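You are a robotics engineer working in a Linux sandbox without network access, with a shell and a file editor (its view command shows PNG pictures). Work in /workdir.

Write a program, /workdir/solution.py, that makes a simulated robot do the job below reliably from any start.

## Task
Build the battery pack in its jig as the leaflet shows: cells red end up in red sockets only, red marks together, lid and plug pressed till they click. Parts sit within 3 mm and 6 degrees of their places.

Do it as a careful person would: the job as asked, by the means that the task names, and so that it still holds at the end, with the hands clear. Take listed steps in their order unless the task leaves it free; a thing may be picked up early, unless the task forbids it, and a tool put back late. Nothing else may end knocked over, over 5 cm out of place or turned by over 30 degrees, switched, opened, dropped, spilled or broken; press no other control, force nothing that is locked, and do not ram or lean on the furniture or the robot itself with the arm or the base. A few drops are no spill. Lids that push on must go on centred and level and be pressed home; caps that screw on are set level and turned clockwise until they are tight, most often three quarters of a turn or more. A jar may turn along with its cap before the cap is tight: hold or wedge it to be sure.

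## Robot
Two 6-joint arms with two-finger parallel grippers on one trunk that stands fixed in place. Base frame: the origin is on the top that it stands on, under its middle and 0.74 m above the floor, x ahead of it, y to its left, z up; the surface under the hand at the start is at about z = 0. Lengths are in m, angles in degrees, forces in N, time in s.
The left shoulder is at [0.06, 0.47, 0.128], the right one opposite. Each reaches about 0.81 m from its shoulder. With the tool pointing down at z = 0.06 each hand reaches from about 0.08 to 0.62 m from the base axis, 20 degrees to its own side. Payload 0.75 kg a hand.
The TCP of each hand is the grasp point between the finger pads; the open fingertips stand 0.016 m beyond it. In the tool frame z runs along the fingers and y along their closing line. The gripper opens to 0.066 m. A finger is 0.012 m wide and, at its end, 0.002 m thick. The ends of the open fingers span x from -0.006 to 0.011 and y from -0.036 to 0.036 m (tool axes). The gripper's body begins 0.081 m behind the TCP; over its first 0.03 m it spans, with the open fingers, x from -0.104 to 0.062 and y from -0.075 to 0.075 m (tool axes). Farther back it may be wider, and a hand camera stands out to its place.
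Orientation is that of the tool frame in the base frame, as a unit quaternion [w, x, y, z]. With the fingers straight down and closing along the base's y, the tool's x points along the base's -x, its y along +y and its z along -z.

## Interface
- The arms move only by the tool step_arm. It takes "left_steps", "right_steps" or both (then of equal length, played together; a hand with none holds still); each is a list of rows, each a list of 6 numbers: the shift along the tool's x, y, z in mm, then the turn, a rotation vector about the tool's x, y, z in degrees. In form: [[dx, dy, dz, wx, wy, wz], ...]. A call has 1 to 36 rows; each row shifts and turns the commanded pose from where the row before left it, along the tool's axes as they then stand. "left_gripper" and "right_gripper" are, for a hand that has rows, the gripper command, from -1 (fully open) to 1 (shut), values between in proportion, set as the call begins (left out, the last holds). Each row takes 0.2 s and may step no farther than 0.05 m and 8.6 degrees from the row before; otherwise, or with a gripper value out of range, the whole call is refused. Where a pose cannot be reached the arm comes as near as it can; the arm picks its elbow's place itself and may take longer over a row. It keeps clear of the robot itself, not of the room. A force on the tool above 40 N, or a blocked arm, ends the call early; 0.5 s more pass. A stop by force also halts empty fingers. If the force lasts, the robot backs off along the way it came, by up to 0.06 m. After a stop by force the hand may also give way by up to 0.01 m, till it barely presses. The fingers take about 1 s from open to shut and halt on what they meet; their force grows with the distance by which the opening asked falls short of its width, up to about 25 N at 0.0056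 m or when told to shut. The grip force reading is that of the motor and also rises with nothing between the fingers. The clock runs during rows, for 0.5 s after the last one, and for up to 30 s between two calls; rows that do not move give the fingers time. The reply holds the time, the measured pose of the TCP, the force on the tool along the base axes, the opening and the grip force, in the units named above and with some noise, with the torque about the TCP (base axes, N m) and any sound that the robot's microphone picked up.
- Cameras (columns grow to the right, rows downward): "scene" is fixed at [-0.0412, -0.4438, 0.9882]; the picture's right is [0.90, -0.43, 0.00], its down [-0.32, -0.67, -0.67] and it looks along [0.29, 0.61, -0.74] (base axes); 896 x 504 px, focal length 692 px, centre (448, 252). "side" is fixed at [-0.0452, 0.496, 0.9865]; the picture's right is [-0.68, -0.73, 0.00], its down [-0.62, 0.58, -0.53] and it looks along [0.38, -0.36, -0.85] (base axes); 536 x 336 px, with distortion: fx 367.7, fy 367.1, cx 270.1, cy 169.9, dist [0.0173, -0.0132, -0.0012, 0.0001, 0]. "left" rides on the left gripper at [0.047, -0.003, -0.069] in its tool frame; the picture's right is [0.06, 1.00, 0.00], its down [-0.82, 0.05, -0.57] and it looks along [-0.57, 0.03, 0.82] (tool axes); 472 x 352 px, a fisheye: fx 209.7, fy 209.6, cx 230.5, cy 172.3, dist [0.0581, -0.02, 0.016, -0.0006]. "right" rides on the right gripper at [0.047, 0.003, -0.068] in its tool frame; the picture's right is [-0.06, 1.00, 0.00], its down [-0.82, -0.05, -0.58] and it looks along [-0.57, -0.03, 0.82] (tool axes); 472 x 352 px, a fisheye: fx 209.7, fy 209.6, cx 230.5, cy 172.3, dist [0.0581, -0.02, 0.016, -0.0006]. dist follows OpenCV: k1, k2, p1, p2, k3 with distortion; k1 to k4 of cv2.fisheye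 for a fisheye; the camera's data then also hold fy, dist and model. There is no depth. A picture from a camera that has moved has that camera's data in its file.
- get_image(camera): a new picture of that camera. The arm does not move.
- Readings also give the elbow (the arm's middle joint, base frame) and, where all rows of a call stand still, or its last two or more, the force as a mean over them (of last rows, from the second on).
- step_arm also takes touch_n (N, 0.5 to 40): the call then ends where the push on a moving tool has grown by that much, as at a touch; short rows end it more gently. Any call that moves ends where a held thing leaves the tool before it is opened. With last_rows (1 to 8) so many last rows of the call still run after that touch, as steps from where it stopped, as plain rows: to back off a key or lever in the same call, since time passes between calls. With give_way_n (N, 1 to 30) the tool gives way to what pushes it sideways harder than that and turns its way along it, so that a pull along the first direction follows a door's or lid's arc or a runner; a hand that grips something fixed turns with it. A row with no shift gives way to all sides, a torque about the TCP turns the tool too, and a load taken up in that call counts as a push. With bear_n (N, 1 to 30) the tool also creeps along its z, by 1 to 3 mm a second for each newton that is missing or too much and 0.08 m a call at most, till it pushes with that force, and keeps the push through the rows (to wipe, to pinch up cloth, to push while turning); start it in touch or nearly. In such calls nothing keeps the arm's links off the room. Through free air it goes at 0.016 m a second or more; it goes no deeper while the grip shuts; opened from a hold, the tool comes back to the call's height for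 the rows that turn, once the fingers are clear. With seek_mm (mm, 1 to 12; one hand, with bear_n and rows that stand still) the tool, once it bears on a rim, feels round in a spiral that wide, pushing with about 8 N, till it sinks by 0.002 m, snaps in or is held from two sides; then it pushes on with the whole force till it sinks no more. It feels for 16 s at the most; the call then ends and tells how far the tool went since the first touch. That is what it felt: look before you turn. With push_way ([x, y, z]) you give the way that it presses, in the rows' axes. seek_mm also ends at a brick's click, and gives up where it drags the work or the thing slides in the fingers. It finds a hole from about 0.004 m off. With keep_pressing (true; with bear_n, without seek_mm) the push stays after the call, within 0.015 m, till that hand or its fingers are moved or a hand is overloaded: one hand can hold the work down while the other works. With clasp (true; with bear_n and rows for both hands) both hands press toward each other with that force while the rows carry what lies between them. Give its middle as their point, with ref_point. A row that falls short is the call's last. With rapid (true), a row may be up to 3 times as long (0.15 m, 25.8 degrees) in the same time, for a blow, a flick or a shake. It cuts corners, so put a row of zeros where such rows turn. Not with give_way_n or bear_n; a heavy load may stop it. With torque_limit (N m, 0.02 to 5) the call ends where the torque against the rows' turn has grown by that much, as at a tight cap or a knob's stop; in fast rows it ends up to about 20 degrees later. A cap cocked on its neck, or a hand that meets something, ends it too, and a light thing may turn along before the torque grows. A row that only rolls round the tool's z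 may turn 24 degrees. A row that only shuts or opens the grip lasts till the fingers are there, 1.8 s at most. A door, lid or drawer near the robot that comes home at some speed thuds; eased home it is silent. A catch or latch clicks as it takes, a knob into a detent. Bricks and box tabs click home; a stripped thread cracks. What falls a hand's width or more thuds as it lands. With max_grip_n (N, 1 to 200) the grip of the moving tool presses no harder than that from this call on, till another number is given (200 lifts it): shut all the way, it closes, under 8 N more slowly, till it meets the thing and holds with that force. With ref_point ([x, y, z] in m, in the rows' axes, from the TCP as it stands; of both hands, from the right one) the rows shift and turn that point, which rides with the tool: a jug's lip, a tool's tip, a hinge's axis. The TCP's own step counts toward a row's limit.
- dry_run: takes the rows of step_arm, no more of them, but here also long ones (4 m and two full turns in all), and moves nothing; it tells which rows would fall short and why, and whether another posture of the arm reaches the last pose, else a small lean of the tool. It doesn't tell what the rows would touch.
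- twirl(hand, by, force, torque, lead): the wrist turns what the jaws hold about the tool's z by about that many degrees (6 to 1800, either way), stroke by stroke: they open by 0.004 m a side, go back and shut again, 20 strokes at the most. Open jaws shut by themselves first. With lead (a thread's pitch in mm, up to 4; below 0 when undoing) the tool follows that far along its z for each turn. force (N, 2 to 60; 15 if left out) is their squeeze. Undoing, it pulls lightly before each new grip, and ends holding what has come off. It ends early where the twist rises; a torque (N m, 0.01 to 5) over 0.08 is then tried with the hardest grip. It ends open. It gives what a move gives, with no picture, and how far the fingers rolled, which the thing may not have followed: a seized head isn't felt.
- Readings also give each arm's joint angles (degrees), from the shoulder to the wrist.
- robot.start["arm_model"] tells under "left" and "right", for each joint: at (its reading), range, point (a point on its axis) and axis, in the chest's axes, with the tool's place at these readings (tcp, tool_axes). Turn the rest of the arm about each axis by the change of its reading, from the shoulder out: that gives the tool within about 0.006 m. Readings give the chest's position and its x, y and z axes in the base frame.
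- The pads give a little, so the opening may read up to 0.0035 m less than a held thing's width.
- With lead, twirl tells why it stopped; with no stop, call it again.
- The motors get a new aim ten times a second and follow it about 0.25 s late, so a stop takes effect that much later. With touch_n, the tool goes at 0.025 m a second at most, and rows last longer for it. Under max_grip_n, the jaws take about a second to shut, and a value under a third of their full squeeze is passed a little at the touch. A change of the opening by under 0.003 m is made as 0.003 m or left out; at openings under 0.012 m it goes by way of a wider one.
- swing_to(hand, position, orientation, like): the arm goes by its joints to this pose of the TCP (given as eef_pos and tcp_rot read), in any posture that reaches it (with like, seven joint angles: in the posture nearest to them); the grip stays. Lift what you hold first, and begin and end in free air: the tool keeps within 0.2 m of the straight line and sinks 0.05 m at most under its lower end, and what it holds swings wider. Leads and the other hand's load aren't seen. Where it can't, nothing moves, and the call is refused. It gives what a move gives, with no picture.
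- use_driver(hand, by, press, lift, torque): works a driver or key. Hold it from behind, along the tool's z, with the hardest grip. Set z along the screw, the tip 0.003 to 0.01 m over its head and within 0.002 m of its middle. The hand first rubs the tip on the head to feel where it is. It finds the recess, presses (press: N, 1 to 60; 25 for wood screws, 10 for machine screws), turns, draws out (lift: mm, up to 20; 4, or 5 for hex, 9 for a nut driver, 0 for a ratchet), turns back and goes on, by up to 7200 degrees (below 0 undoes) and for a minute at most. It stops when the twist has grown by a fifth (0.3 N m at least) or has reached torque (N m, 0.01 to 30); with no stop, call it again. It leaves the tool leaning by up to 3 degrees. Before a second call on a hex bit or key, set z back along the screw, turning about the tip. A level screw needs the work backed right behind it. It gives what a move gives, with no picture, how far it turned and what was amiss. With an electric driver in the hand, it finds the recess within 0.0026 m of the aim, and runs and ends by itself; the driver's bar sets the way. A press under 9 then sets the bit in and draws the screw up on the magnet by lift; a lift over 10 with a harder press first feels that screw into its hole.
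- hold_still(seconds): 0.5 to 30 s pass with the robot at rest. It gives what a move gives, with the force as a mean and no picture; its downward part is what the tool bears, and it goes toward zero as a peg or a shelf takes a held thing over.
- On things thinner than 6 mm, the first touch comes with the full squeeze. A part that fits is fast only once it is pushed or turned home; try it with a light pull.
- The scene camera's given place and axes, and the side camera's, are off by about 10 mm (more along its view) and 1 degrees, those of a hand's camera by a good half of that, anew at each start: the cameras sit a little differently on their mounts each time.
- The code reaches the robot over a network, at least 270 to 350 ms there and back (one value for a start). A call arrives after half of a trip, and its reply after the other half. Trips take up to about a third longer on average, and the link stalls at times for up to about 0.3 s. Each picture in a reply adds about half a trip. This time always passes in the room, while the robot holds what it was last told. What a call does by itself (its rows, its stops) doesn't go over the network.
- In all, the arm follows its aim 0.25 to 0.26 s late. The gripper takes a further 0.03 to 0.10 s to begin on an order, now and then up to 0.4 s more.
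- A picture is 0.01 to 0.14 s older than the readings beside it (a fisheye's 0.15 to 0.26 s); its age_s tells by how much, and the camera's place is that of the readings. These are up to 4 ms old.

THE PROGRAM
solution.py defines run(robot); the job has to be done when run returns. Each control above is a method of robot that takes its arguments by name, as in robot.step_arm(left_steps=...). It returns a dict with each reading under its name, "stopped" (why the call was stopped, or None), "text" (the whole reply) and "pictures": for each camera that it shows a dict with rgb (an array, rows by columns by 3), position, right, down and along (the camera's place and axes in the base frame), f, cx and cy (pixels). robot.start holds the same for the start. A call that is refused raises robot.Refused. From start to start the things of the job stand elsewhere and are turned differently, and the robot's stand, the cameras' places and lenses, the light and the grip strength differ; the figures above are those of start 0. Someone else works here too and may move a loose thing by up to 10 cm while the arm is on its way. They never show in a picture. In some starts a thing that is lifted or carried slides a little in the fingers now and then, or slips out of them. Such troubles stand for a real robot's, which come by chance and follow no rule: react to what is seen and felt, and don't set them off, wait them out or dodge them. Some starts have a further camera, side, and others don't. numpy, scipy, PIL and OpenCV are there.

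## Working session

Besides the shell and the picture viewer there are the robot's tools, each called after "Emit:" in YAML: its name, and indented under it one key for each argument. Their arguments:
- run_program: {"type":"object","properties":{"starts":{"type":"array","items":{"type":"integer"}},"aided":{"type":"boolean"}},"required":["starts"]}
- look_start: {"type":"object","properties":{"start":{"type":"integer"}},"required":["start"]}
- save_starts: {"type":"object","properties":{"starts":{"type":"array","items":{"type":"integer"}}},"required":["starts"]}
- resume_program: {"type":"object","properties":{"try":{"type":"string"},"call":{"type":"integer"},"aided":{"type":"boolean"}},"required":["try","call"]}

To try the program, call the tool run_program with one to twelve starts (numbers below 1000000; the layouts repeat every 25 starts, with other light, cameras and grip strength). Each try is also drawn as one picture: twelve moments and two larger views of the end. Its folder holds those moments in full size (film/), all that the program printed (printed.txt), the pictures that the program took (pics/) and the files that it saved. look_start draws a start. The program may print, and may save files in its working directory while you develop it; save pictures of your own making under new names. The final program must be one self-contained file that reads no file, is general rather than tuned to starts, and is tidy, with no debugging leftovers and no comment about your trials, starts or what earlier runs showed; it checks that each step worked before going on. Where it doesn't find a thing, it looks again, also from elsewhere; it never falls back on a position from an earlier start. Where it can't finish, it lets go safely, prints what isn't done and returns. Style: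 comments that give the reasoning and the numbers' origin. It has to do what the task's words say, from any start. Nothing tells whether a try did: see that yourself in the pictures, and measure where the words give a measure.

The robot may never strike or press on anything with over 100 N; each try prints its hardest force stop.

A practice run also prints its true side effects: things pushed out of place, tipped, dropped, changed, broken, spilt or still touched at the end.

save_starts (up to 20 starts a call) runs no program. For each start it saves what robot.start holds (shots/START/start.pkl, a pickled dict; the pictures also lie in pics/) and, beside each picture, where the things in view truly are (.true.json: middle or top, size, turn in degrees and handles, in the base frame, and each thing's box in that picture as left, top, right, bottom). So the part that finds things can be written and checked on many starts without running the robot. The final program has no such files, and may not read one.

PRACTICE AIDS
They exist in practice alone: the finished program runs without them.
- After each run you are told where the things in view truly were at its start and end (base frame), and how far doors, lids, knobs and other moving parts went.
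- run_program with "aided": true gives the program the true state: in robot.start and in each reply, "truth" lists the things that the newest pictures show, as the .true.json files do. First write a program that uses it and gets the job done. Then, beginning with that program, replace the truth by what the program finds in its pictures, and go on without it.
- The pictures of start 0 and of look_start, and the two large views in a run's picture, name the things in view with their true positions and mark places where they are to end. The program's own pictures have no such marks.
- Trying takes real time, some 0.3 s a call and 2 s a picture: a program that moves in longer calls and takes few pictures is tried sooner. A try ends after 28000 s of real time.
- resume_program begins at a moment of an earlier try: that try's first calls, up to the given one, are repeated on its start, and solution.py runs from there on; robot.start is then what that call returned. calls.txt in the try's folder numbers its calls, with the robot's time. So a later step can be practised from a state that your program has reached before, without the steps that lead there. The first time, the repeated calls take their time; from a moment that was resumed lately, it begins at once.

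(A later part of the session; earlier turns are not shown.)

View /workdir/runs/035_start102/film.png

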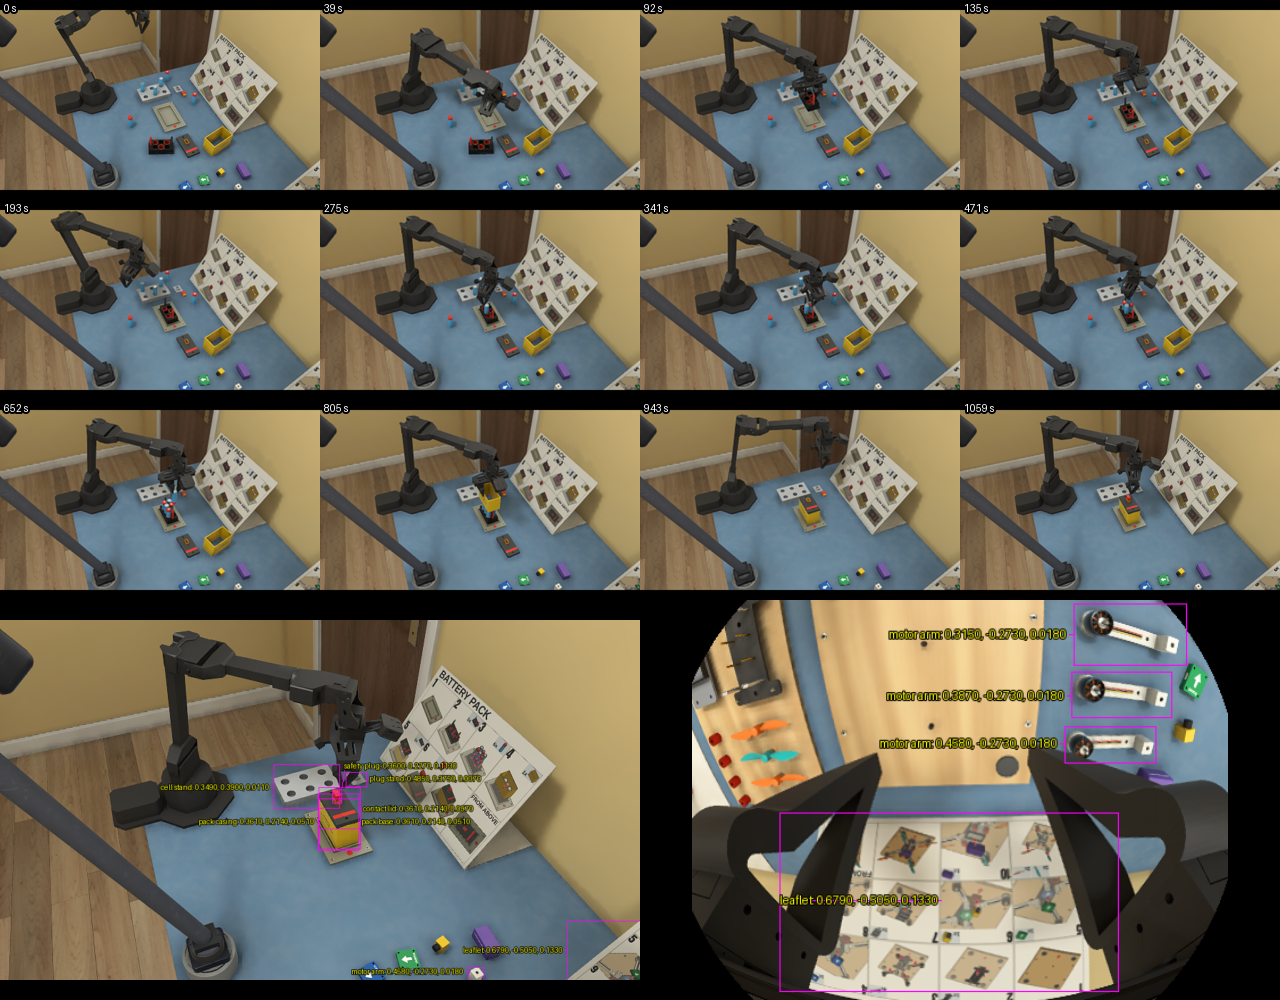

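```bash
cd /workdir && sed -n 1,470p solution.py
```

```text
"""Builds the battery pack in its jig: base, six cells, casing, lid and plug, in the leaflet's order.

The left arm does it all, by its hand camera. The joint readings are several degrees off and the
parts have 1 mm of play, so the arm first calibrates itself on the jig. Things are found by their
colours and then measured by fitting a model's edges to the pictures. Each part is measured again
in the fingers, lined up over its seat, let in by feel and looked at once it is in. Whatever goes
wrong ends in a Trouble: the hand comes clear, the bench is surveyed anew and the step repeated.

Lengths are in m and angles in radians, unless mm or degrees are named.
"""
import contextlib
import functools
import itertools

import cv2
import numpy as np
from scipy.optimize import least_squares
from scipy.spatial.transform import Rotation

MM, DEG = 1e-3, np.pi / 180
X, Y, Z = np.eye(3)


# ---------------------------------------------------------------- rigid motions (4 x 4 matrices)

def pose(R=None, p=(0, 0, 0)):
    T = np.eye(4)
    T[:3, 3] = p
    if R is not None:
        T[:3, :3] = R
    return T


def inv(T):
    return pose(T[:3, :3].T, -T[:3, :3].T @ T[:3, 3])


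def rot(v):
    return cv2.Rodrigues(np.asarray(v, float))[0]


def exp6(x):
    return pose(rot(x[3:6]), x[:3])


def log6(T):
    return np.r_[T[:3, 3], Rotation.from_matrix(T[:3, :3]).as_rotvec()]


def angle_between(A, B):
    return norm(log6(inv(A) @ B)[3:])


def apply(T, points):
    return points @ T[:3, :3].T + T[:3, 3]


def flat(x, y, z, yaw):
    return pose(rot(Z * yaw), (x, y, z))


def shifted(T, by):
    return pose(p=by) @ T


def heading(T):
    return np.arctan2(T[1, 0], T[0, 0])


def norm(v):
    return np.linalg.norm(v, axis=-1)


def hand(yaw, pitch=0.0, roll=0.0):
    """Tool axes with the fingers down and the camera looking toward the heading yaw.

    A positive pitch swings the fingertips forward, so that the camera's side goes down.
    """
    return rot(Z * yaw) @ rot(-Y * pitch) @ rot(X * roll) @ np.diag([-1.0, 1.0, -1.0])


# ---------------------------------------------------------------- kinematics of the left arm

# Link lengths and joint ranges as robot.start["arm_model"] gives them.
SHOULDER = np.array([0.06, 0.47, 0.128])
UPPER_ARM = np.array([0.06, 0.0, 0.3])
FOREARM, HAND = 0.3, 0.1997
JOINT_MIN = np.array([-175, -104, 2, -175, -105, -175]) * DEG
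JOINT_MAX = np.array([175, 70, 178, 175, 126, 175]) * DEG


def chain(q):
    """The tool's pose, and a point on and the direction of each joint's axis."""
    R1 = rot(Z * q[0])
    elbow = SHOULDER + R1 @ rot(Y * q[1]) @ UPPER_ARM
    R3 = R1 @ rot(Y * (q[1] + q[2]))
    wrist = elbow + FOREARM * R3[:, 2]
    R5 = R3 @ rot(Z * q[3]) @ rot(Y * q[4])
    tool = pose(R5 @ rot(Z * q[5]), wrist + HAND * R5[:, 2])
    points = np.array([SHOULDER, SHOULDER, elbow, wrist, wrist, wrist])
    return tool, points, np.array([Z, R1[:, 1], R1[:, 1], R3[:, 2], R5[:, 1], R5[:, 2]])


def fk(q):
    return chain(q)[0]


def bend(radius, height):
    """Shoulder and elbow angle that put the wrist at this place in the arm's plane, elbow up."""
    upper, span = norm(UPPER_ARM), np.hypot(radius, height)
    cosine = (upper ** 2 + span ** 2 - FOREARM ** 2) / (2 * upper * span)
    lean = np.arctan2(radius, height) - np.arccos(np.clip(cosine, -1, 1))
    shoulder = lean - np.arctan2(UPPER_ARM[0], UPPER_ARM[2])
    forearm = np.arctan2(radius - upper * np.sin(lean), height - upper * np.cos(lean))
    return shoulder, forearm - shoulder


def wrist_of(T):
    return T[:3, 3] - HAND * T[:3, 2] - SHOULDER


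def ik(T):
    w = wrist_of(T)
    waist = np.arctan2(w[1], w[0])
    shoulder, elbow = bend(np.hypot(w[0], w[1]), w[2])
    M = (rot(Z * waist) @ rot(Y * (shoulder + elbow))).T @ T[:3, :3]
    return np.array([waist, shoulder, elbow, np.arctan2(M[1, 2], M[0, 2]),
                     np.arccos(np.clip(M[2, 2], -1, 1)), np.arctan2(M[2, 1], -M[2, 0])])


def weight_torques(q):
    """Each joint's load in N m, with 0.9 kg guessed for upper arm, forearm and hand each."""
    tool, points, axes = chain(q)
    centres = [(1, (points[1] + points[2]) / 2), (2, 0.4 * points[2] + 0.6 * points[3]),
               (5, points[3] + 0.085 * tool[:3, 2] - 0.008 * tool[:3, 0])]
    torques = np.zeros(6)
    for last, centre in centres:
        lever = centre - points[:last + 1]
        torques[:last + 1] += 8.8 * (axes[:last + 1, 1] * lever[:, 0] - axes[:last + 1, 0] * lever[:, 1])
    return torques


# ---------------------------------------------------------------- moving the arm

class Trouble(Exception):
    """A step didn't work out; it may be tried again after a new look."""


def pose_in(reply, side):
    w, x, y, z = reply[side + "_tcp_rot"]
    return pose(Rotation.from_quat([x, y, z, w]).as_matrix(), reply[side + "_eef_pos"])


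def rows_along(poses):
    steps = [log6(inv(a) @ b) for a, b in zip(poses, poses[1:])]
    return [[float(v) for v in np.r_[s[:3] / MM, s[3:] / DEG]] for s in steps]


def between(A, B, share):
    step = log6(inv(A) @ B)
    return A @ exp6(step * share)


def swept(a, b, share, pull=0.0):
    """Joints part way from a to b; the wrist's height and distance change evenly, less a pull inward."""
    q = a + (b - a) * share
    wa, wb = wrist_of(fk(a)), wrist_of(fk(b))
    radius = norm(wa[:2]) * (1 - share) + norm(wb[:2]) * share - pull * np.sin(np.pi * share)
    lean = q[1] + q[2] + q[4]
    q[1], q[2] = bend(radius, wa[2] * (1 - share) + wb[2] * share)
    q[4] = lean - q[1] - q[2]
    return q


# The hand camera's nominal place and axes in the tool frame, from the robot's description.
MOUNT = pose(Rotation.from_matrix([[0.0603, -0.817, -0.574], [0.998, 0.0493, 0.0348],
                                   [0.0, -0.575, 0.818]]).as_matrix(), (0.0472, -0.0029, -0.0685))
FULL_OPENING = 66
STILL = [0.0] * 6
# How far a joint trails its aim, measured over many moves: by friction, which grows with the
# joint's load in N m, and by sag under that load.
FRICTION = np.array([0.12, 0.15, 0.15, 0.15, 0.16, 0.22]) * DEG
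FRICTION_PER_LOAD = 0.07 * DEG
SAG_PER_LOAD = np.array([0, 0.12, 0.1, 0.1, 0.1, 0]) * DEG
# A joint that breaks loose lands about this far from where it was sent.
JUMP = np.array([0.04, 0.04, 0.04, 0.1, 0.1, 0.1]) * DEG


class Arm:
    """The left arm. Poses are true ones, once offset, flex and mount have been calibrated."""

    def __init__(self, robot):
        self.robot = robot
        self.offset, self.flex, self.mount = np.zeros(6), np.zeros(6), MOUNT
        self.way, self.bias = np.zeros(6), np.zeros(6)
        self.clicked = self.dropped = False
        self.take(robot.start)
        self.aim, self.moves = self.q + self.lag(self.q, 0), 1

    def take(self, reply):
        self.reply = reply
        self.q = ik(pose_in(reply, "left"))
        self.opening = reply["left_opening"]
        self.stop = (reply["stopped"] or "").partition(";")[0].rpartition(": ")[2]
        if not self.stop and "out of reach" in reply["text"]:
            self.stop = "the pose is out of reach"
        self.dropped |= "left the tool" in self.stop
        self.listen(reply)

    def listen(self, reply):
        heard = reply["text"].partition("heard:")[2].partition("\n")[0]
        self.clicked |= "snap" in heard or "click" in heard

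    def true(self, q):
        return fk(q + self.offset + self.flex * weight_torques(q))

    @property
    def tool(self):
        return self.true(self.q)

    def joints(self, T):
        q = ik(T) - self.offset
        return q - self.flex * weight_torques(q)

    def lag(self, q, way):
        load = weight_torques(q)
        return (FRICTION + FRICTION_PER_LOAD * np.abs(load)) * way - SAG_PER_LOAD * load

    def call(self, rows, aim, **options):
        """One step_arm that ends at this aim; False if it stopped or fell short. The aim is then the tool's pose."""
        try:
            self.take(self.robot.step_arm(left_steps=rows, **options))
        except self.robot.Refused as refusal:
            raise Trouble(f"a move was refused: {refusal}") from refusal
        self.aim = aim.copy()
        if self.stop or "bear_n" in options:
            self.aim, self.moves, self.bias = self.q.copy(), 1, -self.lag(self.q, self.way)
        return not self.stop

    def play(self, aims):
        """Go through these joint aims. step_arm takes 36 rows of 50 mm and 8.6 degrees at most."""
        path = []
        for a, b in zip([self.aim, *aims], aims):
            step = log6(inv(fk(a)) @ fk(b))
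            count = 1 + int(max(norm(step[:3]) / 0.048, norm(step[3:]) / (8.2 * DEG)))
            path.extend(np.linspace(a, b, count + 1)[1:])
        parts = [path[k:k + 36] for k in range(0, len(path), 36)]
        return all(self.call(rows_along([fk(q) for q in [self.aim, *part]]), part[-1]) for part in parts)

    def follow(self, curve, step, touching=False):
        """Move the joints along curve(0..1), eased in and out, with their lag fed forward.

        What the model of the lag misses in free air holds for the next degree or two. Over long
        moves its mean is an error in the aim itself, which is only known from summing up rows.
        """
        probe = [fk(curve(s)) for s in np.linspace(0, 1, 9)]
        moves = np.array([log6(inv(a) @ b) for a, b in zip(probe, probe[1:])])
        need = 8 * max(norm(moves[:, :3]).max() / step, norm(moves[:, 3:]).max() / (6 * DEG))
        count = int(np.ceil(need + 0.3)) + (2 if need > 2 else 0)
        pace = np.minimum(1, np.minimum(np.arange(count) + 1, count - np.arange(count)) / 3)
        start, extreme, aims = self.q, self.q.copy(), []
        for share in np.cumsum(pace) / pace.sum():
            q = curve(share)
            turned = np.abs(q - extreme) > 0.04 * DEG
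            self.way[turned] = np.sign(q - extreme)[turned]
            extreme[turned] = q[turned]
            bias = self.bias * np.exp(-np.abs(q - start) / (2 * DEG))
            aims.append(q + self.lag(q, self.way) + bias)
        self.bias = bias
        done = self.play(aims + [aims[-1]])
        if done and not touching:
            if np.abs(self.q - start).max() > 8 * DEG:
                self.moves = min(self.moves + 1, 10)
                self.aim -= (self.aim - self.q - self.lag(self.q, self.way)) / self.moves
            self.bias = self.aim - self.q - self.lag(self.q, self.way)
        return done

    def line(self, T, step=0.02, touching=False):
        here = self.tool
        return self.follow(lambda share: self.joints(between(here, T, share)), step, touching)

    def lower(self, T):
        """Go down to T in steps of 7 mm at most; False where the tool stays behind, as on something.

        The arm gives 1 mm to 1.5 N, so this feels a touch at some 5 to 15 N. The force reading
        can't do that: friction alone swings it by 10 N.
        """
        here = self.tool
        count = int(np.ceil(max(here[2, 3] - T[2, 3], MM) / 0.007))
        for k in range(count):
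            goal = between(here, T, (k + 1) / count)
            if not self.line(goal, 0.004, touching=True) or self.tool[2, 3] > goal[2, 3] + 3.5 * MM:
                return False
        return True

    def settle(self, T, point, close=0.6 * MM, tries=4):
        """Bring a point of the tool frame to where T has it, stirring as few joints as will do."""
        goal = self.joints(T)
        for _ in range(tries):
            tool, points, axes = chain(self.q)
            effect = np.c_[np.cross(axes, apply(tool, point) - points) * [1, 1, 0.3], axes * [0.02, 0.02, 0.05]]
            error = goal - self.q
            if norm(error @ effect) < close:
                break
            options = []
            for use in map(np.array, list(itertools.product((False, True), repeat=6))[1:]):
                step = np.zeros(6)
                step[use] = np.linalg.lstsq(effect[use].T, error @ effect, rcond=None)[0]
                noise = norm(effect) * JUMP * use
                options.append((norm((error - step) @ effect) ** 2 + noise @ noise + 1e-4 * step @ step, step))
            step = np.clip(min(options, key=lambda option: option[0])[1], -2 * DEG, 2 * DEG)
            way = np.where(step != 0, np.sign(step), self.way)
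            aim = self.aim + step + 0.8 * (self.lag(self.q, way) - self.lag(self.q, self.way))
            self.way = way
            self.play([aim, aim])
        self.bias = self.aim - self.q - self.lag(self.q, self.way)

    def seek(self, radius, force):
        """Bear straight down and feel round, so many mm wide, till what is held sinks in."""
        self.call([STILL] * 3, self.aim, bear_n=force, seek_mm=radius, push_way=[float(v) for v in -self.tool[2, :3]])

    def push(self, touch, depths):
        """Aim so many mm below this pose in turn, till a click or 30 N, the most that a push fit needs."""
        for depth in depths:
            aim = self.joints(shifted(touch, -Z * depth * MM))
            if self.clicked or self.reply["left_ft_force"][2] > 30 or \
                    not self.play([aim + self.lag(aim, self.way) + self.bias] * 3):
                break

    def grip(self, opening):
        """Open to so many mm; 0 shuts with the full force."""
        self.dropped = False
        self.call([STILL], self.aim, left_gripper=1 - 2 * opening / FULL_OPENING)

    def snap(self):
        reply = self.robot.get_image(camera="left")
        self.listen(reply)
        data = reply["pictures"]["left"]
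        axes = np.array([data["right"], data["down"], data["along"]]).T
        self.q = ik(pose(Rotation.from_matrix(axes).as_matrix(), data["position"]) @ inv(MOUNT))
        return data


def park_right_arm(robot):
    """The left arm does the whole job; the right one only has to be out of its way."""
    here = pose_in(robot.start, "right")
    if here[1, 3] > -0.3:
        away = pose(here[:3, :3], (0.32, -0.42, max(here[2, 3], 0.24)))
        robot.step_arm(right_steps=rows_along([between(here, away, s) for s in np.linspace(0, 1, 25)]))


# ---------------------------------------------------------------- pictures of the hand camera

# Finger edges in mm in the tool frame, y counted outward from the pad; fitted to pictures.
FINGER_EDGES = [((14.86, 15.0, -15), (8.84, 1.74, 15), 24),
                ((5, 0.1, 18.03), (-5, 0.1, 9.24), 6), ((-1.54, 0.1, 14), (-19.18, 5.04, -35), 30)]
FINGER_OUTLINE = np.array([(-2, 0, 15.5), (8.5, 0, 15.5), (8.8, 1.8, 15.5), (14.9, 15, -15), (17, 24, -24),
                           (17, 45, -30), (17, 150, -35), (-60, 150, -75), (-60, 6, -62), (-19.2, 5, -35),
                           (-2, 0, 15.5)]) * MM
# Brightness, red against green, yellow against blue: edges are sought in these three.
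CONTRAST = np.array([[0.2, 0.2, 0.2], [0.8, -0.8, 0], [0.4, 0.4, -0.8]], np.float32)


def ramp(value, zero, one):
    return np.clip((value - zero) / (one - zero), 0, 1)


class View:
    """A picture with the joint readings it was taken at, so that it follows a later calibration."""

    def __init__(self, data, arm):
        self.arm, self.q, self.opening = arm, arm.q.copy(), arm.opening
        self.rgb = data["rgb"].astype(np.float32)
        self.focal = np.array([data["f"], data["fy"]])
        self.centre = np.array([data["cx"], data["cy"]])
        self.lens = data["dist"]
        self.contrast = cv2.GaussianBlur(self.rgb @ CONTRAST.T, (0, 0), 0.7)
        self.update()

    def update(self):
        """Place the camera, and mask out the fingers, the hand's body and the rim of the lens."""
        self.camera = self.arm.true(self.q) @ self.arm.mount
        clear = np.zeros(self.rgb.shape[:2], np.uint8)
        cv2.circle(clear, tuple(self.centre.round().astype(int).tolist()), 232, 1, -1)
        rim = np.vstack([np.linspace(a, b, 10) for a, b in zip(FINGER_OUTLINE, FINGER_OUTLINE[1:])])
        for side in (-1, 1):
            points = (rim + Y * self.opening / 2) * [1, side, 1]
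            outline = self.project(apply(inv(self.arm.mount), points))
            cv2.fillPoly(clear, [outline.round().astype(np.int32)], 0)
        clear[310:] = 0
        self.clear = cv2.erode(clear, np.ones((7, 7)), borderValue=0).astype(np.float32)

    def distort(self, angle):
        k, a = self.lens, angle * angle
        return angle * (1 + a * (k[0] + a * (k[1] + a * (k[2] + a * k[3]))))

    def project(self, points):
        off_axis = np.hypot(points[..., 0], points[..., 1]) + 1e-12
        radius = self.distort(np.minimum(np.arctan2(off_axis, points[..., 2]), 1.5))
        return points[..., :2] * (radius / off_axis)[..., None] * self.focal + self.centre

    def pixels(self, points):
        return self.project(apply(inv(self.camera), points))

    def rays(self, pixels):
        xy = (pixels - self.centre) / self.focal
        radius, table = norm(xy) + 1e-12, np.linspace(0, 1.5, 200)
        angle = np.interp(radius, self.distort(table), table)
        return np.concatenate([xy * (np.sin(angle) / radius)[..., None], np.cos(angle)[..., None]], -1)


def sample(image, pixels):
    grid = pixels.reshape(-1, pixels.shape[-2], 2).astype(np.float32)
    values = cv2.remap(image, grid, None, cv2.INTER_LINEAR, borderMode=cv2.BORDER_REPLICATE)
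    return values.reshape(pixels.shape[:-1] + image.shape[2:])


def table_colour(views):
    """The blue mat fills most of the picture above the fingers; it serves as the white balance."""
    pixels = np.vstack([view.rgb[:110:3, 60:410:3].reshape(-1, 3) for view in views])
    return np.median(pixels[pixels[:, 2] > pixels[:, 0] + 15], axis=0)


TINTS = ("red", "yellow", "cyan", "pale", "dark", "mat")


def tints(view, table):
    """How well each pixel fits each of the TINTS, from its ratios to the mat's colour.

    Such ratios hardly change with light and camera. The ramps lie between the paints' own values.
    """
    r, g, b = np.log((cv2.GaussianBlur(view.rgb, (0, 0), 0.6) + 8) / (table + 8)).transpose(2, 0, 1)
    warm, yellow = r - g, g - b
    plain = ramp(warm, 0.5, 0.35) * ramp(yellow, 0.55, 0.4)
    return np.dstack([ramp(warm - yellow / 2, 0.22, 0.45),
                      ramp(yellow, 0.4, 0.62) * ramp(warm - yellow / 2, 0.3, 0.15),
                      ramp(warm, -0.08, -0.2),
                      plain * ramp(warm + yellow, 0.08, 0.18) * ramp(g, -0.35, -0.15),
                      plain * ramp(warm + yellow, 0.05, 0.18) * ramp(g, -0.05, -0.3),
                      ramp(np.abs(warm), 0.14, 0.08) * ramp(np.abs(yellow), 0.14, 0.08) * ramp(g, -1.2, -0.9)])


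# ---------------------------------------------------------------- solid models and their edges

# Rough colours: only the direction of the change across an edge is used.
PAINT = dict(mat=(120, 152, 175), cream=(215, 213, 185), red=(235, 80, 70), dark=(70, 66, 62),
             black=(30, 26, 18), maroon=(140, 40, 20), yellow=(225, 190, 50), orange=(235, 170, 50),
             cyan=(90, 190, 245), steel=(200, 200, 200), white=(210, 210, 210), grey=(105, 100, 95))


def box(x, y, bottom, top, half_x, half_y, paint):
    return False, (x, y, (bottom + top) / 2), (half_x, half_y, (top - bottom) / 2), paint


def rod(x, y, bottom, top, radius, paint):
    return True, (x, y, (bottom + top) / 2), (radius, radius, (top - bottom) / 2), paint


def walls(x, half_x, half_y, thick, bottom, top, paint):
    return [box(x + s * (half_x - thick / 2), 0, bottom, top, thick / 2, half_y, paint) for s in (1, -1)] + \
           [box(x, s * (half_y - thick / 2), bottom, top, half_x - thick, thick / 2, paint) for s in (1, -1)]


def segment(a, b, count):
    a, b = np.array(a, float), np.array(b, float)
    return np.linspace(a, b, count + 2)[1:-1], np.tile((b - a) / norm(b - a), (count, 1))


class Shape:
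    """Upright boxes and rods (given in mm), with a point on every millimetre of their edges."""
```

```bash
cd /workdir && sed -n 471,900p solution.py
```

```text
    def __init__(self, solids, bevel=0):
        self.solids, self.bevel = solids, bevel * MM
        self.round = np.array([s[0] for s in solids])
        self.centre, self.half = (np.array([s[k] for s in solids], float) * MM for k in (1, 2))
        self.paint = np.array([PAINT[s[3]] for s in solids], float)
        edges = [(index, *edge) for index in range(len(solids)) for edge in self.edges_of(index)]
        self.points, self.tangents = (np.vstack([e[k] for e in edges]) for k in (1, 2))
        self.owner, self.flank = (np.concatenate([np.full(len(e[1]), e[k]) for e in edges]) for k in (0, 3))
        skin = np.vstack([self.seen_from(way) for way in (X, Y)])
        self.sparse = skin[np.unique(np.round(skin / (4 * MM)), axis=0, return_index=True)[1]]
        self.middle, self.reach = (skin.max(0) + skin.min(0)) / 2, np.ptp(skin, axis=0) / 2
        self.radius = norm(skin - self.middle).max()

    def joined(self, part, T):
        """This shape with another one in it, which must stand square to it (or be round)."""
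        return Shape(self.solids + [(round_, T[:3, :3] @ centre + T[:3, 3] / MM, half, paint)
                                    for round_, centre, half, paint in part.solids])

    def edges_of(self, index):
        centre, half = self.centre[index], self.half[index]
        count = np.maximum(2, 2 * half / MM).astype(int)
        corners = np.array([(1, -1), (1, 1), (-1, 1), (-1, -1), (1, -1)])
        printed = half[2] < 0.2 * MM
        for level in (1,) if printed else (1, -1):
            if self.round[index]:
                a = np.linspace(0, 2 * np.pi, 3 * count[0], endpoint=False)
                yield (centre + half * np.c_[np.cos(a), np.sin(a), 0 * a + level],
                       np.c_[-np.sin(a), np.cos(a), 0 * a], 0)
            else:
                for k in range(4):
                    ends = [centre + half * [*corner, level] for corner in corners[k:k + 2]]
                    yield *segment(*ends, count[1 - k % 2]), 0
        if not printed:
            for corner, flank in zip(corners, (1, -1) if self.round[index] else (0, 0, 0, 0)):
                yield *segment(centre + half * [*corner, -1], centre + half * [*corner, 1], count[2]), flank

    def seen_from(self, eye):
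        """The edge points, those on a rod's flanks moved to its outline as seen from the eye."""
        points, on = self.points.copy(), self.flank != 0
        centre, radius = self.centre[self.owner[on], :2], self.half[self.owner[on], 0]
        way = eye[:2] - centre
        a = np.arctan2(way[:, 1], way[:, 0]) + self.flank[on] * np.arccos(np.minimum(radius / norm(way), 0.999))
        points[on, :2] = centre + radius[:, None] * np.c_[np.cos(a), np.sin(a)]
        return points

    def rounded(self, k, eye):
        """How far rounding the boxes' edges shifts these edge points, as seen from the eye."""
        out = np.sign(self.points[k] - self.centre[self.owner[k]]) * (self.tangents[k] == 0)
        across = np.cross(self.tangents[k], eye - self.points[k])
        across *= np.sign((across * out).sum(1, keepdims=True)) / norm(across)[:, None]
        outline = (across * out >= 0).all(1, keepdims=True)
        return self.bevel * (np.where(outline, across, out / np.sqrt(2)) - out)

    def distance(self, points):
        """From each point to the nearest solid; negative inside."""
        offset = np.abs(points[:, None] - self.centre)
        offset[:, self.round, 0] = norm(offset[:, self.round, :2])
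        offset[:, self.round, 1] = 0
        offset -= self.half
        return (norm(np.maximum(offset, 0)) + np.minimum(offset.max(-1), 0)).min(1)

    def trace(self, eye, rays):
        """Distance, solid and face (2 is top or bottom) of each ray's first hit."""
        origin, rays = eye - self.centre, np.where(np.abs(rays) < 1e-9, 1e-9, rays)[:, None]
        a, b = (-self.half - origin) / rays, (self.half - origin) / rays
        near, far = np.minimum(a, b), np.maximum(a, b)
        level, along = (rays[..., :2] ** 2).sum(-1), (rays[..., :2] * origin[:, :2]).sum(-1)
        square = along ** 2 - level * ((origin[:, :2] ** 2).sum(-1) - self.half[:, 0] ** 2)
        root = np.sqrt(np.maximum(square, 0))
        near[:, self.round, :2] = np.where(square > 0, (-along - root) / level, 9)[:, self.round, None]
        far[:, self.round, :2] = ((root - along) / level)[:, self.round, None]
        enter = near.max(-1)
        enter = np.where((enter < far.min(-1)) & (enter > 0), enter, np.inf)
        each, solid = np.arange(len(enter)), enter.argmin(1)
        return enter[each, solid], solid, near[each, solid].argmax(-1)


def gap(a, A, b, B, enough=0.015):
    """The least distance between two shapes, measured from the edges of each to the other."""
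    least = enough
    if norm(apply(A, a.middle) - apply(B, b.middle)) < a.radius + b.radius + enough:
        for shape, points in ((a, apply(inv(A) @ B, b.sparse)), (b, apply(inv(B) @ A, a.sparse))):
            points = points[(np.abs(points - shape.middle) < shape.reach + enough).all(1)]
            if len(points):
                least = min(least, shape.distance(points).min())
    return least


def lowest(shape, T):
    return (shape.sparse @ T[2, :3]).min() + T[2, 3]


def highest(shape, T):
    return (shape.sparse @ T[2, :3]).max() + T[2, 3]


def render(scene, rays, up):
    """Depth and colour along the rays, lit from above, and which solid of the first shape each one meets."""
    depth, owner = np.full(len(rays), np.inf), np.full(len(rays), -1)
    colour = np.tile(np.array(PAINT["mat"], float), (len(rays), 1))
    for k, (shape, T) in enumerate(scene):
        distance, solid, face = shape.trace(inv(T)[:3, 3], rays @ T[:3, :3])
        hit = distance < depth
        depth[hit], owner[hit] = distance[hit], solid[hit] if k == 0 else -1
        rise = np.abs(up @ T[:3, :3])
        light = np.where(shape.round[solid] & (face < 2), norm(rise[:2]), rise[face])
        colour[hit] = (shape.paint[solid] * (0.65 + 0.35 * light[:, None]))[hit]
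    return depth, colour, owner


def visible_edges(view, shape, T, others, spacing=2.5):
    """The model's edge points that show in the view: point, pixel, normal and expected contrast."""
    T = inv(view.camera) @ T
    points = shape.seen_from(inv(T)[:3, 3])
    seen = apply(T, points)
    pixels = view.project(seen)
    tangent = view.project(apply(T, points + shape.tangents * MM)) - pixels
    length = norm(tangent) + 1e-9
    spaced = np.diff(np.floor(np.cumsum(length) / spacing), prepend=0) > 0
    k = np.flatnonzero(spaced & (sample(view.clear, pixels) > 0.9) & (seen[:, 2] > 0.005))
    normal = np.c_[-tangent[k, 1], tangent[k, 0]] / length[k, None]
    scene = [(shape, T)] + [(other, inv(view.camera) @ U) for other, U in others]
    beside = view.rays(np.vstack([pixels[k] - 0.15 * normal, pixels[k] + 0.15 * normal]))
    depth, colour, owner = (a.reshape(2, len(k), *a.shape[1:]) for a in render(scene, beside, view.camera[2, :3]))
    distance, own = norm(seen[k]), owner == shape.owner[k]
    outline = (own[0] != own[1]) & (own | (depth > distance)).all(0)
    corner = own.any(0) & (depth.max(0) > distance - 0.6 * MM) & (depth.min(0) > distance - 3 * MM)
    contrast = (colour[1] - colour[0]) @ CONTRAST.T
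    contrast[norm(np.cross(*colour)) < 1, 1:] = 0  # between faces of one paint, gloss makes the hue unsure
    good = np.where(shape.flank[k] != 0, outline, corner) & (norm(contrast) > 12)
    points = points[k[good]] + shape.rounded(k[good], inv(T)[:3, 3])
    return points, view.project(apply(T, points)), normal[good], contrast[good]


def find_edges(image, pixels, normal, contrast, reach):
    """Offset along each normal to the best step of the expected kind, and a weight for it."""
    steps = np.arange(-reach - 1, reach + 1.01, 0.5)
    grid = pixels[:, None] + steps[:, None] * normal[:, None]
    aside = 0.8 * normal[:, None, ::-1] * [1, -1]
    profile = sample(image, grid + aside) + sample(image, grid - aside)
    slope, steps, size = (profile[:, 4:] - profile[:, :-4]) / 4, steps[2:-2], norm(contrast)[:, None]
    rise = np.einsum("nsc,nc->ns", slope, contrast / size)
    likeness = rise / (norm(slope * (contrast != 0)[:, None]) + 1e-6)
    score = np.minimum(rise, size / 4) * np.maximum(likeness, 0) * np.exp(-0.5 * (steps / reach) ** 2)
    score = score[:, 1:-1] * ((rise[:, 1:-1] >= rise[:, :-2]) & (rise[:, 1:-1] > rise[:, 2:]))
    each, best = np.arange(len(score)), score.argmax(1) + 1
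    a, b, c = (rise[each, best + k] for k in (-1, 0, 1))
    offset = steps[best] + 0.25 * np.clip((a - c) / np.minimum(a - 2 * b + c, -1e-6), -1, 1)
    return offset, ramp(b, 0, 15) * ((score.max(1) > 0) & (likeness[each, best] > 0.6) & (b > 2))


def edge_slopes(view, T, points, normal):
    """Pixels that each edge point moves along its normal for a small motion of its body."""
    seen = apply(T, points)
    here = view.project(seen)
    slope = np.stack([((view.project(seen + axis * 1e-6) - here) * normal).sum(1) * 1e6
                      for axis in np.eye(3)], 1) @ T[:3, :3]
    return np.c_[slope, np.cross(points, slope)]


# A model in the right place has 0.6 or more of its edges confirmed, one in a wrong place about 0.25.
SEEN = 0.43


class Fit:
    """A pose, the share of the model's edges that the pictures confirm, and its information matrix."""

    def __init__(self, T, quality=0.0, count=0, information=None):
        self.T, self.quality, self.count, self.information = T, quality, count, information


def refine(measure, T, doubt, reaches):
    """Robust Gauss-Newton on edge offsets, looking for the edges in an ever narrower band."""
    start, prior = T, np.diag(np.array(doubt, float) ** -2)
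    for reach in reaches:
        slopes, offset, weight = measure(T, reach)
        if len(offset) < 12:
            return Fit(start)
        step, moved = np.zeros(6), log6(inv(start) @ T)
        for round_ in range(5):
            scale = max(0.6, reach / (1 + round_) / 1.5)
            trust = weight / (1 + ((offset - slopes @ step) / scale) ** 2) ** 2 / max(1, scale) ** 2
            information = slopes.T @ (slopes * trust[:, None])
            step = np.linalg.solve(information + prior, slopes.T @ (trust * offset) - prior @ moved)
        T = T @ exp6(step)
    return Fit(T, np.mean((weight > 0) & (np.abs(offset - slopes @ step) < 1)), len(offset), information)


def track(shape, T, views, doubt, others=(), reaches=(8, 5, 3, 2, 2)):
    """Fit the shape's pose to the views. doubt is the first guess's spread in the shape's axes;
    reaches tell, round by round, how many pixels from the model an edge is sought."""
    def measure(T, reach):
        found = [(np.zeros((0, 6)), np.zeros(0), np.zeros(0))]
        for view in views:
            points, pixels, normal, contrast = visible_edges(view, shape, T, others)
            if len(points):
                found.append((edge_slopes(view, inv(view.camera) @ T, points, normal),
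                              *find_edges(view.contrast, pixels, normal, contrast, reach)))
        return (np.concatenate(column) for column in zip(*found))
    return refine(measure, T, doubt, reaches)


def spread(shift_mm, lift_mm, tilt_deg, turn_deg):
    """The doubt of a pose, as six standard deviations."""
    return np.r_[np.array([shift_mm, shift_mm, lift_mm]) * MM, np.array([tilt_deg, tilt_deg, turn_deg]) * DEG]


# ---------------------------------------------------------------- the parts

# All sizes are in mm, fitted to close pictures. A part's +x is the end with the red mark. Lower
# edges look about 2 mm higher than they are, and the models follow the look.
SOCKETS = [(25 * i, 12.3 * j, (i != 0) == (j == -1)) for i in (0, -1, 1) for j in (-1, 1)]  # x, y, red
STAND_HOLES = [(24 * j, 52 * i) for i in (-1, 0, 1) for j in (-1, 1)]
LID_SOCKET_X = -11.9

JIG = Shape([box(0, 0, 0, 8, 84.5, 54.5, "cream"), rod(72, 0, 8, 8.2, 6.5, "red"),
             *walls(0, 59.7, 35.3, 5, 8, 16.5, "cream")])
BASE = Shape([box(0, 0, 1.9, 8.6, 53.8, 29.3, "dark"), box(0, 0, 8.6, 30.8, 50.35, 25.83, "dark"),
              *[rod(x, y, 30.8, 30.9, 12.9, "red") for x, y, red in SOCKETS if red],
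              *[rod(x, y, 30.8, 31, *((9.6, "maroon") if red else (10.7, "black"))) for x, y, red in SOCKETS],
              rod(43.55, 0, 30.8, 78.9, 4.3, "red"), rod(43.55, 0, 78.9, 85.8, 2.75, "red"),
              rod(-43.55, 0, 30.8, 78.9, 4.3, "dark"), rod(-43.55, 0, 78.9, 85.8, 2.75, "dark")])
CASING = Shape(walls(0, 54.07, 29.6, 3.4, 1.8, 70.3, "yellow"))
LID = Shape([box(0, 0, 1.2, 12.8, 54, 29.4, "grey"), box(31.2, 0, 12.8, 13, 5.4, 27.6, "red"),
             rod(43.55, 0, 12.8, 13, 2.9, "black"), rod(-43.55, 0, 12.8, 13, 2.9, "black"),
             *walls(LID_SOCKET_X, 11.36, 7.59, 3.2, 12.8, 20.1, "orange"),
             box(LID_SOCKET_X, 0, 12.8, 13, 8.15, 4.4, "dark")])
# A cell and the plug have their origin in their middle, and +z toward the red end.
CELL = Shape([rod(0, 0, -35, 23.5, 10.4, "cyan"), rod(0, 0, 23.5, 34.5, 10.5, "red"),
              rod(0, 0, 34.5, 34.7, 4.1, "steel"), rod(0, 0, -35.2, -35, 8.5, "steel")])
PLUG = Shape([box(0, 0, -15, -0.3, 7.95, 3.95, "orange"), box(0, 0, -0.3, 15, 10.95, 6.95, "red")], bevel=1.4)
CELL_STAND = Shape([box(0, 0, 1, 22, 48.2, 78.2, "white"),
                    *[rod(x, y, 22, 22.2, 11.3, "grey") for x, y in STAND_HOLES]])
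PLUG_STAND = Shape([box(0, 0, 0, 5.5, 24.9, 19.9, "white"), *walls(0, 11.7, 7.9, 2.6, 5.5, 14, "white"),
                    box(0, 0, 5.5, 5.7, 9.1, 5.3, "grey")])
# Things that are only to be kept clear of.
LEAFLET = Shape([box(10, 0, 0, 330, 10, 215, "white")])
ARM_FOOT = Shape([rod(0, 0, 0, 12, 102, "black"), rod(0, 0, 12, 85, 70, "black"), rod(0, 0, 85, 165, 55, "black")])
CAMERA_POLE = Shape([rod(0, 0, 0, 60, 55, "black"), rod(0, 0, 60, 500, 35, "black")])


# ---------------------------------------------------------------- finding things

GRID = 2 * MM  # about two pixels, from the height of the scan


def patch(half_x, half_y, step, x=0):
    xs, ys = (np.linspace(-h, h, max(1, round(2 * h / step) + 1)) for h in (half_x, half_y))
    return np.array([(x + a, b) for a in xs for b in ys])


def frame(half_x, half_y, step):
    points = patch(half_x, half_y, step)
    return points[(np.abs(points) >= [half_x, half_y]).any(1)]


def ring(radius, count, x=0, y=0):
    a = np.arange(count) * 2 * np.pi / count
    return np.c_[x + radius * np.cos(a), y + radius * np.sin(a)]


class Chart:
    """The views' tints, laid on level planes and averaged: they agree only where a surface truly is."""

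    def __init__(self, views, table, low, high):
        self.views, self.planes = views, {}
        self.tints = [np.dstack([tints(view, table), np.ones_like(view.clear)]) * view.clear[..., None]
                      for view in views]
        self.places = np.stack(np.meshgrid(*(np.arange(a, b, GRID) for a, b in zip(low, high)), indexing="ij"), -1)

    def plane(self, height):
        """Each tint's share at every place so many mm up; a view counts the more the steeper it looks."""
        if height not in self.planes:
            points = np.dstack([self.places, np.full(self.places.shape[:2], height * MM)])
            total = np.zeros((*points.shape[:2], len(TINTS) + 1), np.float32)
            for view, shades in zip(self.views, self.tints):
                eye = view.camera[:3, 3]
                near = np.ix_(*(np.abs(axis - at) < 0.35 for axis, at in zip((points[:, 0, 0], points[0, :, 1]), eye)))
                if points[near].size:
                    steepness = np.maximum(eye[2] - height * MM, 0) / norm(eye - points[near])
                    total[near] += sample(shades, view.pixels(points[near])) * steepness[..., None] ** 6
            self.planes[height] = total[..., :-1] / (total[..., -1:] + 0.005)
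        return self.planes[height]

    def map(self, names, height):
        return np.minimum(sum(self.plane(height)[..., TINTS.index(name)] for name in names.split()), 1)

    def search(self, pattern, yaws, count, apart, level=0):
        """The best places for a pattern of (tint, height, weight, points), as (score, x, y, yaw)."""
        rows, columns = self.places.shape[:2]
        margin = int(max(norm(points).max() for *_, points in pattern) * MM / GRID) + 1
        padded = [np.pad(self.map(tint, height + level), margin) for tint, height, _, _ in pattern]
        best, turn, found = np.full((rows, columns), -9.0), np.zeros((rows, columns)), []
        for yaw in yaws:
            score = np.zeros((rows, columns), np.float32)
            for plane, (_, _, weight, points) in zip(padded, pattern):
                cells = np.round(points @ rot(Z * yaw)[:2, :2].T * MM / GRID).astype(int) + margin
                score += weight / len(points) * sum(plane[i:i + rows, j:j + columns] for i, j in cells)
            turn[score > best] = yaw
            best = np.maximum(best, score)
        for _ in range(count):
            at = np.unravel_index(best.argmax(), best.shape)
            found.append((float(best[at]), *self.places[at], turn[at]))
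            best[norm(self.places - self.places[at]) < apart] = -9
        return found


def turns(step, span=360):
    return np.arange(0, span, step) * DEG


def discs(places, radius, count):
    return np.vstack([ring(radius, count, x, y) for x, y in places])


class Kind:
    """A thing in one way of resting: its model, its pose over its spot on the table, and its look.

    The pattern lists (tints, height in mm, weight, points in mm); a perfect match scores 1.
    """

    def __init__(self, name, shape, pattern, yaws, rest=np.eye(4), doubt=spread(4, 2, 1, 8), least=0.4):
        self.name, self.shape, self.pattern, self.yaws = name, shape, pattern, yaws
        self.rest, self.least = rest, least
        axes = np.abs(rest[:3, :3].T)
        self.doubt = np.r_[axes @ doubt[:3], axes @ doubt[3:]]


def tipped(shape, turn_deg):
    """The pose of a shape that has fallen over by this rotation vector, with its middle over the spot."""
    T = pose(rot(turn_deg * DEG))
    return shifted(T, -np.r_[apply(T, shape.middle)[:2], lowest(shape, T) - MM])


ON_ITS_SIDE = rot(Y * np.pi / 2) @ rot(Z * np.pi / 2)
RED_SOCKETS = [(x, y) for x, y, red in SOCKETS if red]
BLACK_SOCKETS = [(x, y) for x, y, red in SOCKETS if not red]
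THE_JIG = Kind("jig", JIG, [("pale", 8, 0.8, frame(78, 48, 20)), ("pale", 8, -0.6, frame(93, 63, 25)),
                            ("red", 8, 0.2, ring(3, 4, 72))], turns(10))
KINDS = [
    Kind("cell stand", CELL_STAND, [("pale", 22, 1, frame(42, 72, 20)), ("pale", 22, -0.6, frame(56, 86, 20)),
                                    ("pale", 22, -0.3, discs(STAND_HOLES, 4, 3))], turns(6, 180), least=0.3),
    Kind("plug stand", PLUG_STAND, [("pale", 6, 1, frame(20, 15, 10)), ("pale", 6, -1, frame(33, 28, 12))],
         turns(10, 180)),
    Kind("base", BASE, [("dark pale", 31, 0.4, frame(46, 22, 14)), ("red", 31, 0.4, discs(RED_SOCKETS, 11, 6)),
                        ("red", 31, -0.3, discs(BLACK_SOCKETS, 7, 3)), ("red", 66, 0.2, ring(0, 1, 43.5)),
                        ("mat", 31, -0.4, patch(44, 20, 20))], turns(8)),
    Kind("casing", CASING, [("yellow", 62, 0.3, frame(52, 28, 13)), ("yellow", 35, 0.4, frame(52, 28, 13)),
                            ("yellow", 8, 0.3, frame(52, 28, 13)), ("yellow", 70, -0.4, frame(62, 38, 15))],
         turns(6, 180)),
    Kind("lid", LID, [("dark pale", 13, 0.4, frame(48, 24, 16)), ("red", 13, 0.3, patch(0, 22, 11, 31)),
                      ("yellow", 20, 0.3, frame(10, 6, 6) + [LID_SOCKET_X, 0]),
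                      ("dark red", 13, -0.3, frame(61, 36, 20))], turns(8)),
    Kind("cell", CELL, [("red", 70, 0.6, ring(7.5, 8)), ("cyan red", 36, 0.4, ring(5, 4)),
                        ("red", 70, -0.5, ring(17, 10))], turns(360), pose(p=Z * 0.036), spread(4, 3, 1, 1)),
    Kind("cell", CELL, [("cyan", 36, 0.6, ring(6, 6)), ("pale dark", 74, 0.4, ring(4, 6)),
                        ("cyan", 74, -0.4, ring(17, 10)), ("red", 70, -1, ring(7.5, 8))],
         turns(360), pose(rot(X * np.pi), Z * 0.039), spread(4, 3, 1, 1), least=0.3),
    Kind("cell", CELL, [("cyan", 12, 0.6, patch(24, 5, 8, -6)), ("red", 12, 0.4, patch(2, 5, 4, 29)),
                        ("cyan red", 12, -0.6, frame(43, 18, 12))],
         turns(10), pose(ON_ITS_SIDE, Z * 0.0105), spread(4, 5, 6, 8)),
    # The plug lies on its broad or its narrow side, or leans on something between the two.
    *[Kind("plug", PLUG, [("red", top, 0.5, patch(4, half, 4, 7)), ("yellow", top - 2, 0.5, patch(4, half - 3, 4, -7)),
                          ("red yellow", top - 1, -0.5, frame(22, half + 11, 9))],
           turns(15), pose(ON_ITS_SIDE @ rot(Z * roll * DEG), Z * (top - 8) * MM), spread(4, 5, 12, 12))
      for roll, top, half in ((0, 16, 7), (90, 20, 5), (45, 20, 7), (-45, 20, 7))],
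]
# How else a part may lie after a fall. The casing's upper face may be glaring pale, and the
# base's flange props it up by 9 degrees.
FALLEN = [
    Kind("casing", CASING, [("yellow pale", 59, 1, patch(48, 29, 12)), ("yellow pale", 59, -0.5, frame(62, 43, 15))],
         turns(8, 180), tipped(CASING, X * 90), spread(4, 3, 3, 8), least=0.3),
    Kind("casing", CASING, [("yellow pale", 108, 1, patch(29, 24, 12)), ("yellow pale", 108, -0.5, frame(43, 38, 15))],
         turns(8, 180), tipped(CASING, Y * 90), spread(4, 3, 3, 8), least=0.3),
    *[Kind("base", BASE, [("dark", 55, 0.6, patch(46, 8, 8) + [0, 24 * side]),
                          ("dark", 55, -0.4, patch(30, 8, 8) - [0, 20 * side]),
                          ("red", 24, 0.4, patch(0, 14, 7, 43.5) - [0, 18 * side])],
           turns(8), tipped(BASE, X * 99 * side), spread(4, 3, 5, 8), least=0.3) for side in (1, -1)],
]
# Heights in mm that it may land on: mat, jig, cell stand, base, cells or casing, lid.
LEVELS = (0, 8, 22, 39, 86, 99)
# What there is to find, and the corners of the part of the bench that the left arm can reach.
WANTED = {"cell stand": 1, "plug stand": 1, "base": 1, "casing": 1, "lid": 1, "cell": 6, "plug": 1}
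BENCH = (0.0, -0.2), (0.7, 0.56)
# The leaflet's board is 420 mm wide and leans back by 36 degrees from its foot.
LEAFLET_PATTERN = [("pale", 8, 0.5, patch(0, 205, 10, 6)), ("mat", 8, -0.5, patch(0, 205, 10, 6)),
                   ("mat", 0, 0.5, patch(0, 205, 10, -6))]
LEAFLET_LEAN = pose(rot(Y * 36 * DEG))


class Thing:
    def __init__(self, name, shape, T):
        self.name, self.shape, self.T = name, shape, T

    @property
    def middle(self):
        return apply(self.T, self.shape.middle)


def neighbours(things, T, but=None, within=0.15):
    return [(t.shape, t.T) for t in things if t is not but and norm(t.middle - T[:3, 3]) < within]


def best_views(views, point, count):
    """The views that show the point, nearest first."""
    showing = [view for view in views if sample(view.clear, view.pixels(point[None]))[0] > 0.5]
    return sorted(showing, key=lambda view: norm(view.camera[:3, 3] - point))[:count]


def label_ink(T, views):
    """The edges of a lying casing don't tell its foot, but its label does: the first line is
    38 mm long and 44 mm from the foot. This is how much darker that stretch is than its row."""
    x = np.linspace(-38, 38, 39)
    row = apply(T, np.c_[x, np.full(39, 29.6 * np.sign(T[2, 1])), np.full(39, 44)] * MM)
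    shades = [sample(v.rgb, v.pixels(row)).sum(1) for v in views if sample(v.clear, v.pixels(row)).min() > 0.5]
    return sum(shade[np.abs(x) > 22].mean() - shade[np.abs(x) < 17].mean() for shade in shades)


def detect(chart, kinds, count, known, level=0):
    """Up to count things of these kinds: places with the right colours where the edges fit, too.

    Above the mat a thing must rest on a known one, and it may well lean.
    """
    found = []
    for kind in kinds:
        for score, x, y, yaw in chart.search(kind.pattern, kind.yaws, WANTED[kind.name] + 2, 0.02, level):
            T = flat(x, y, level * MM, yaw) @ kind.rest
            if score > kind.least and (not level or any(gap(kind.shape, T, t.shape, t.T) < 0.01 for t in known)):
                views = best_views(chart.views, apply(T, kind.shape.middle), 4)
```

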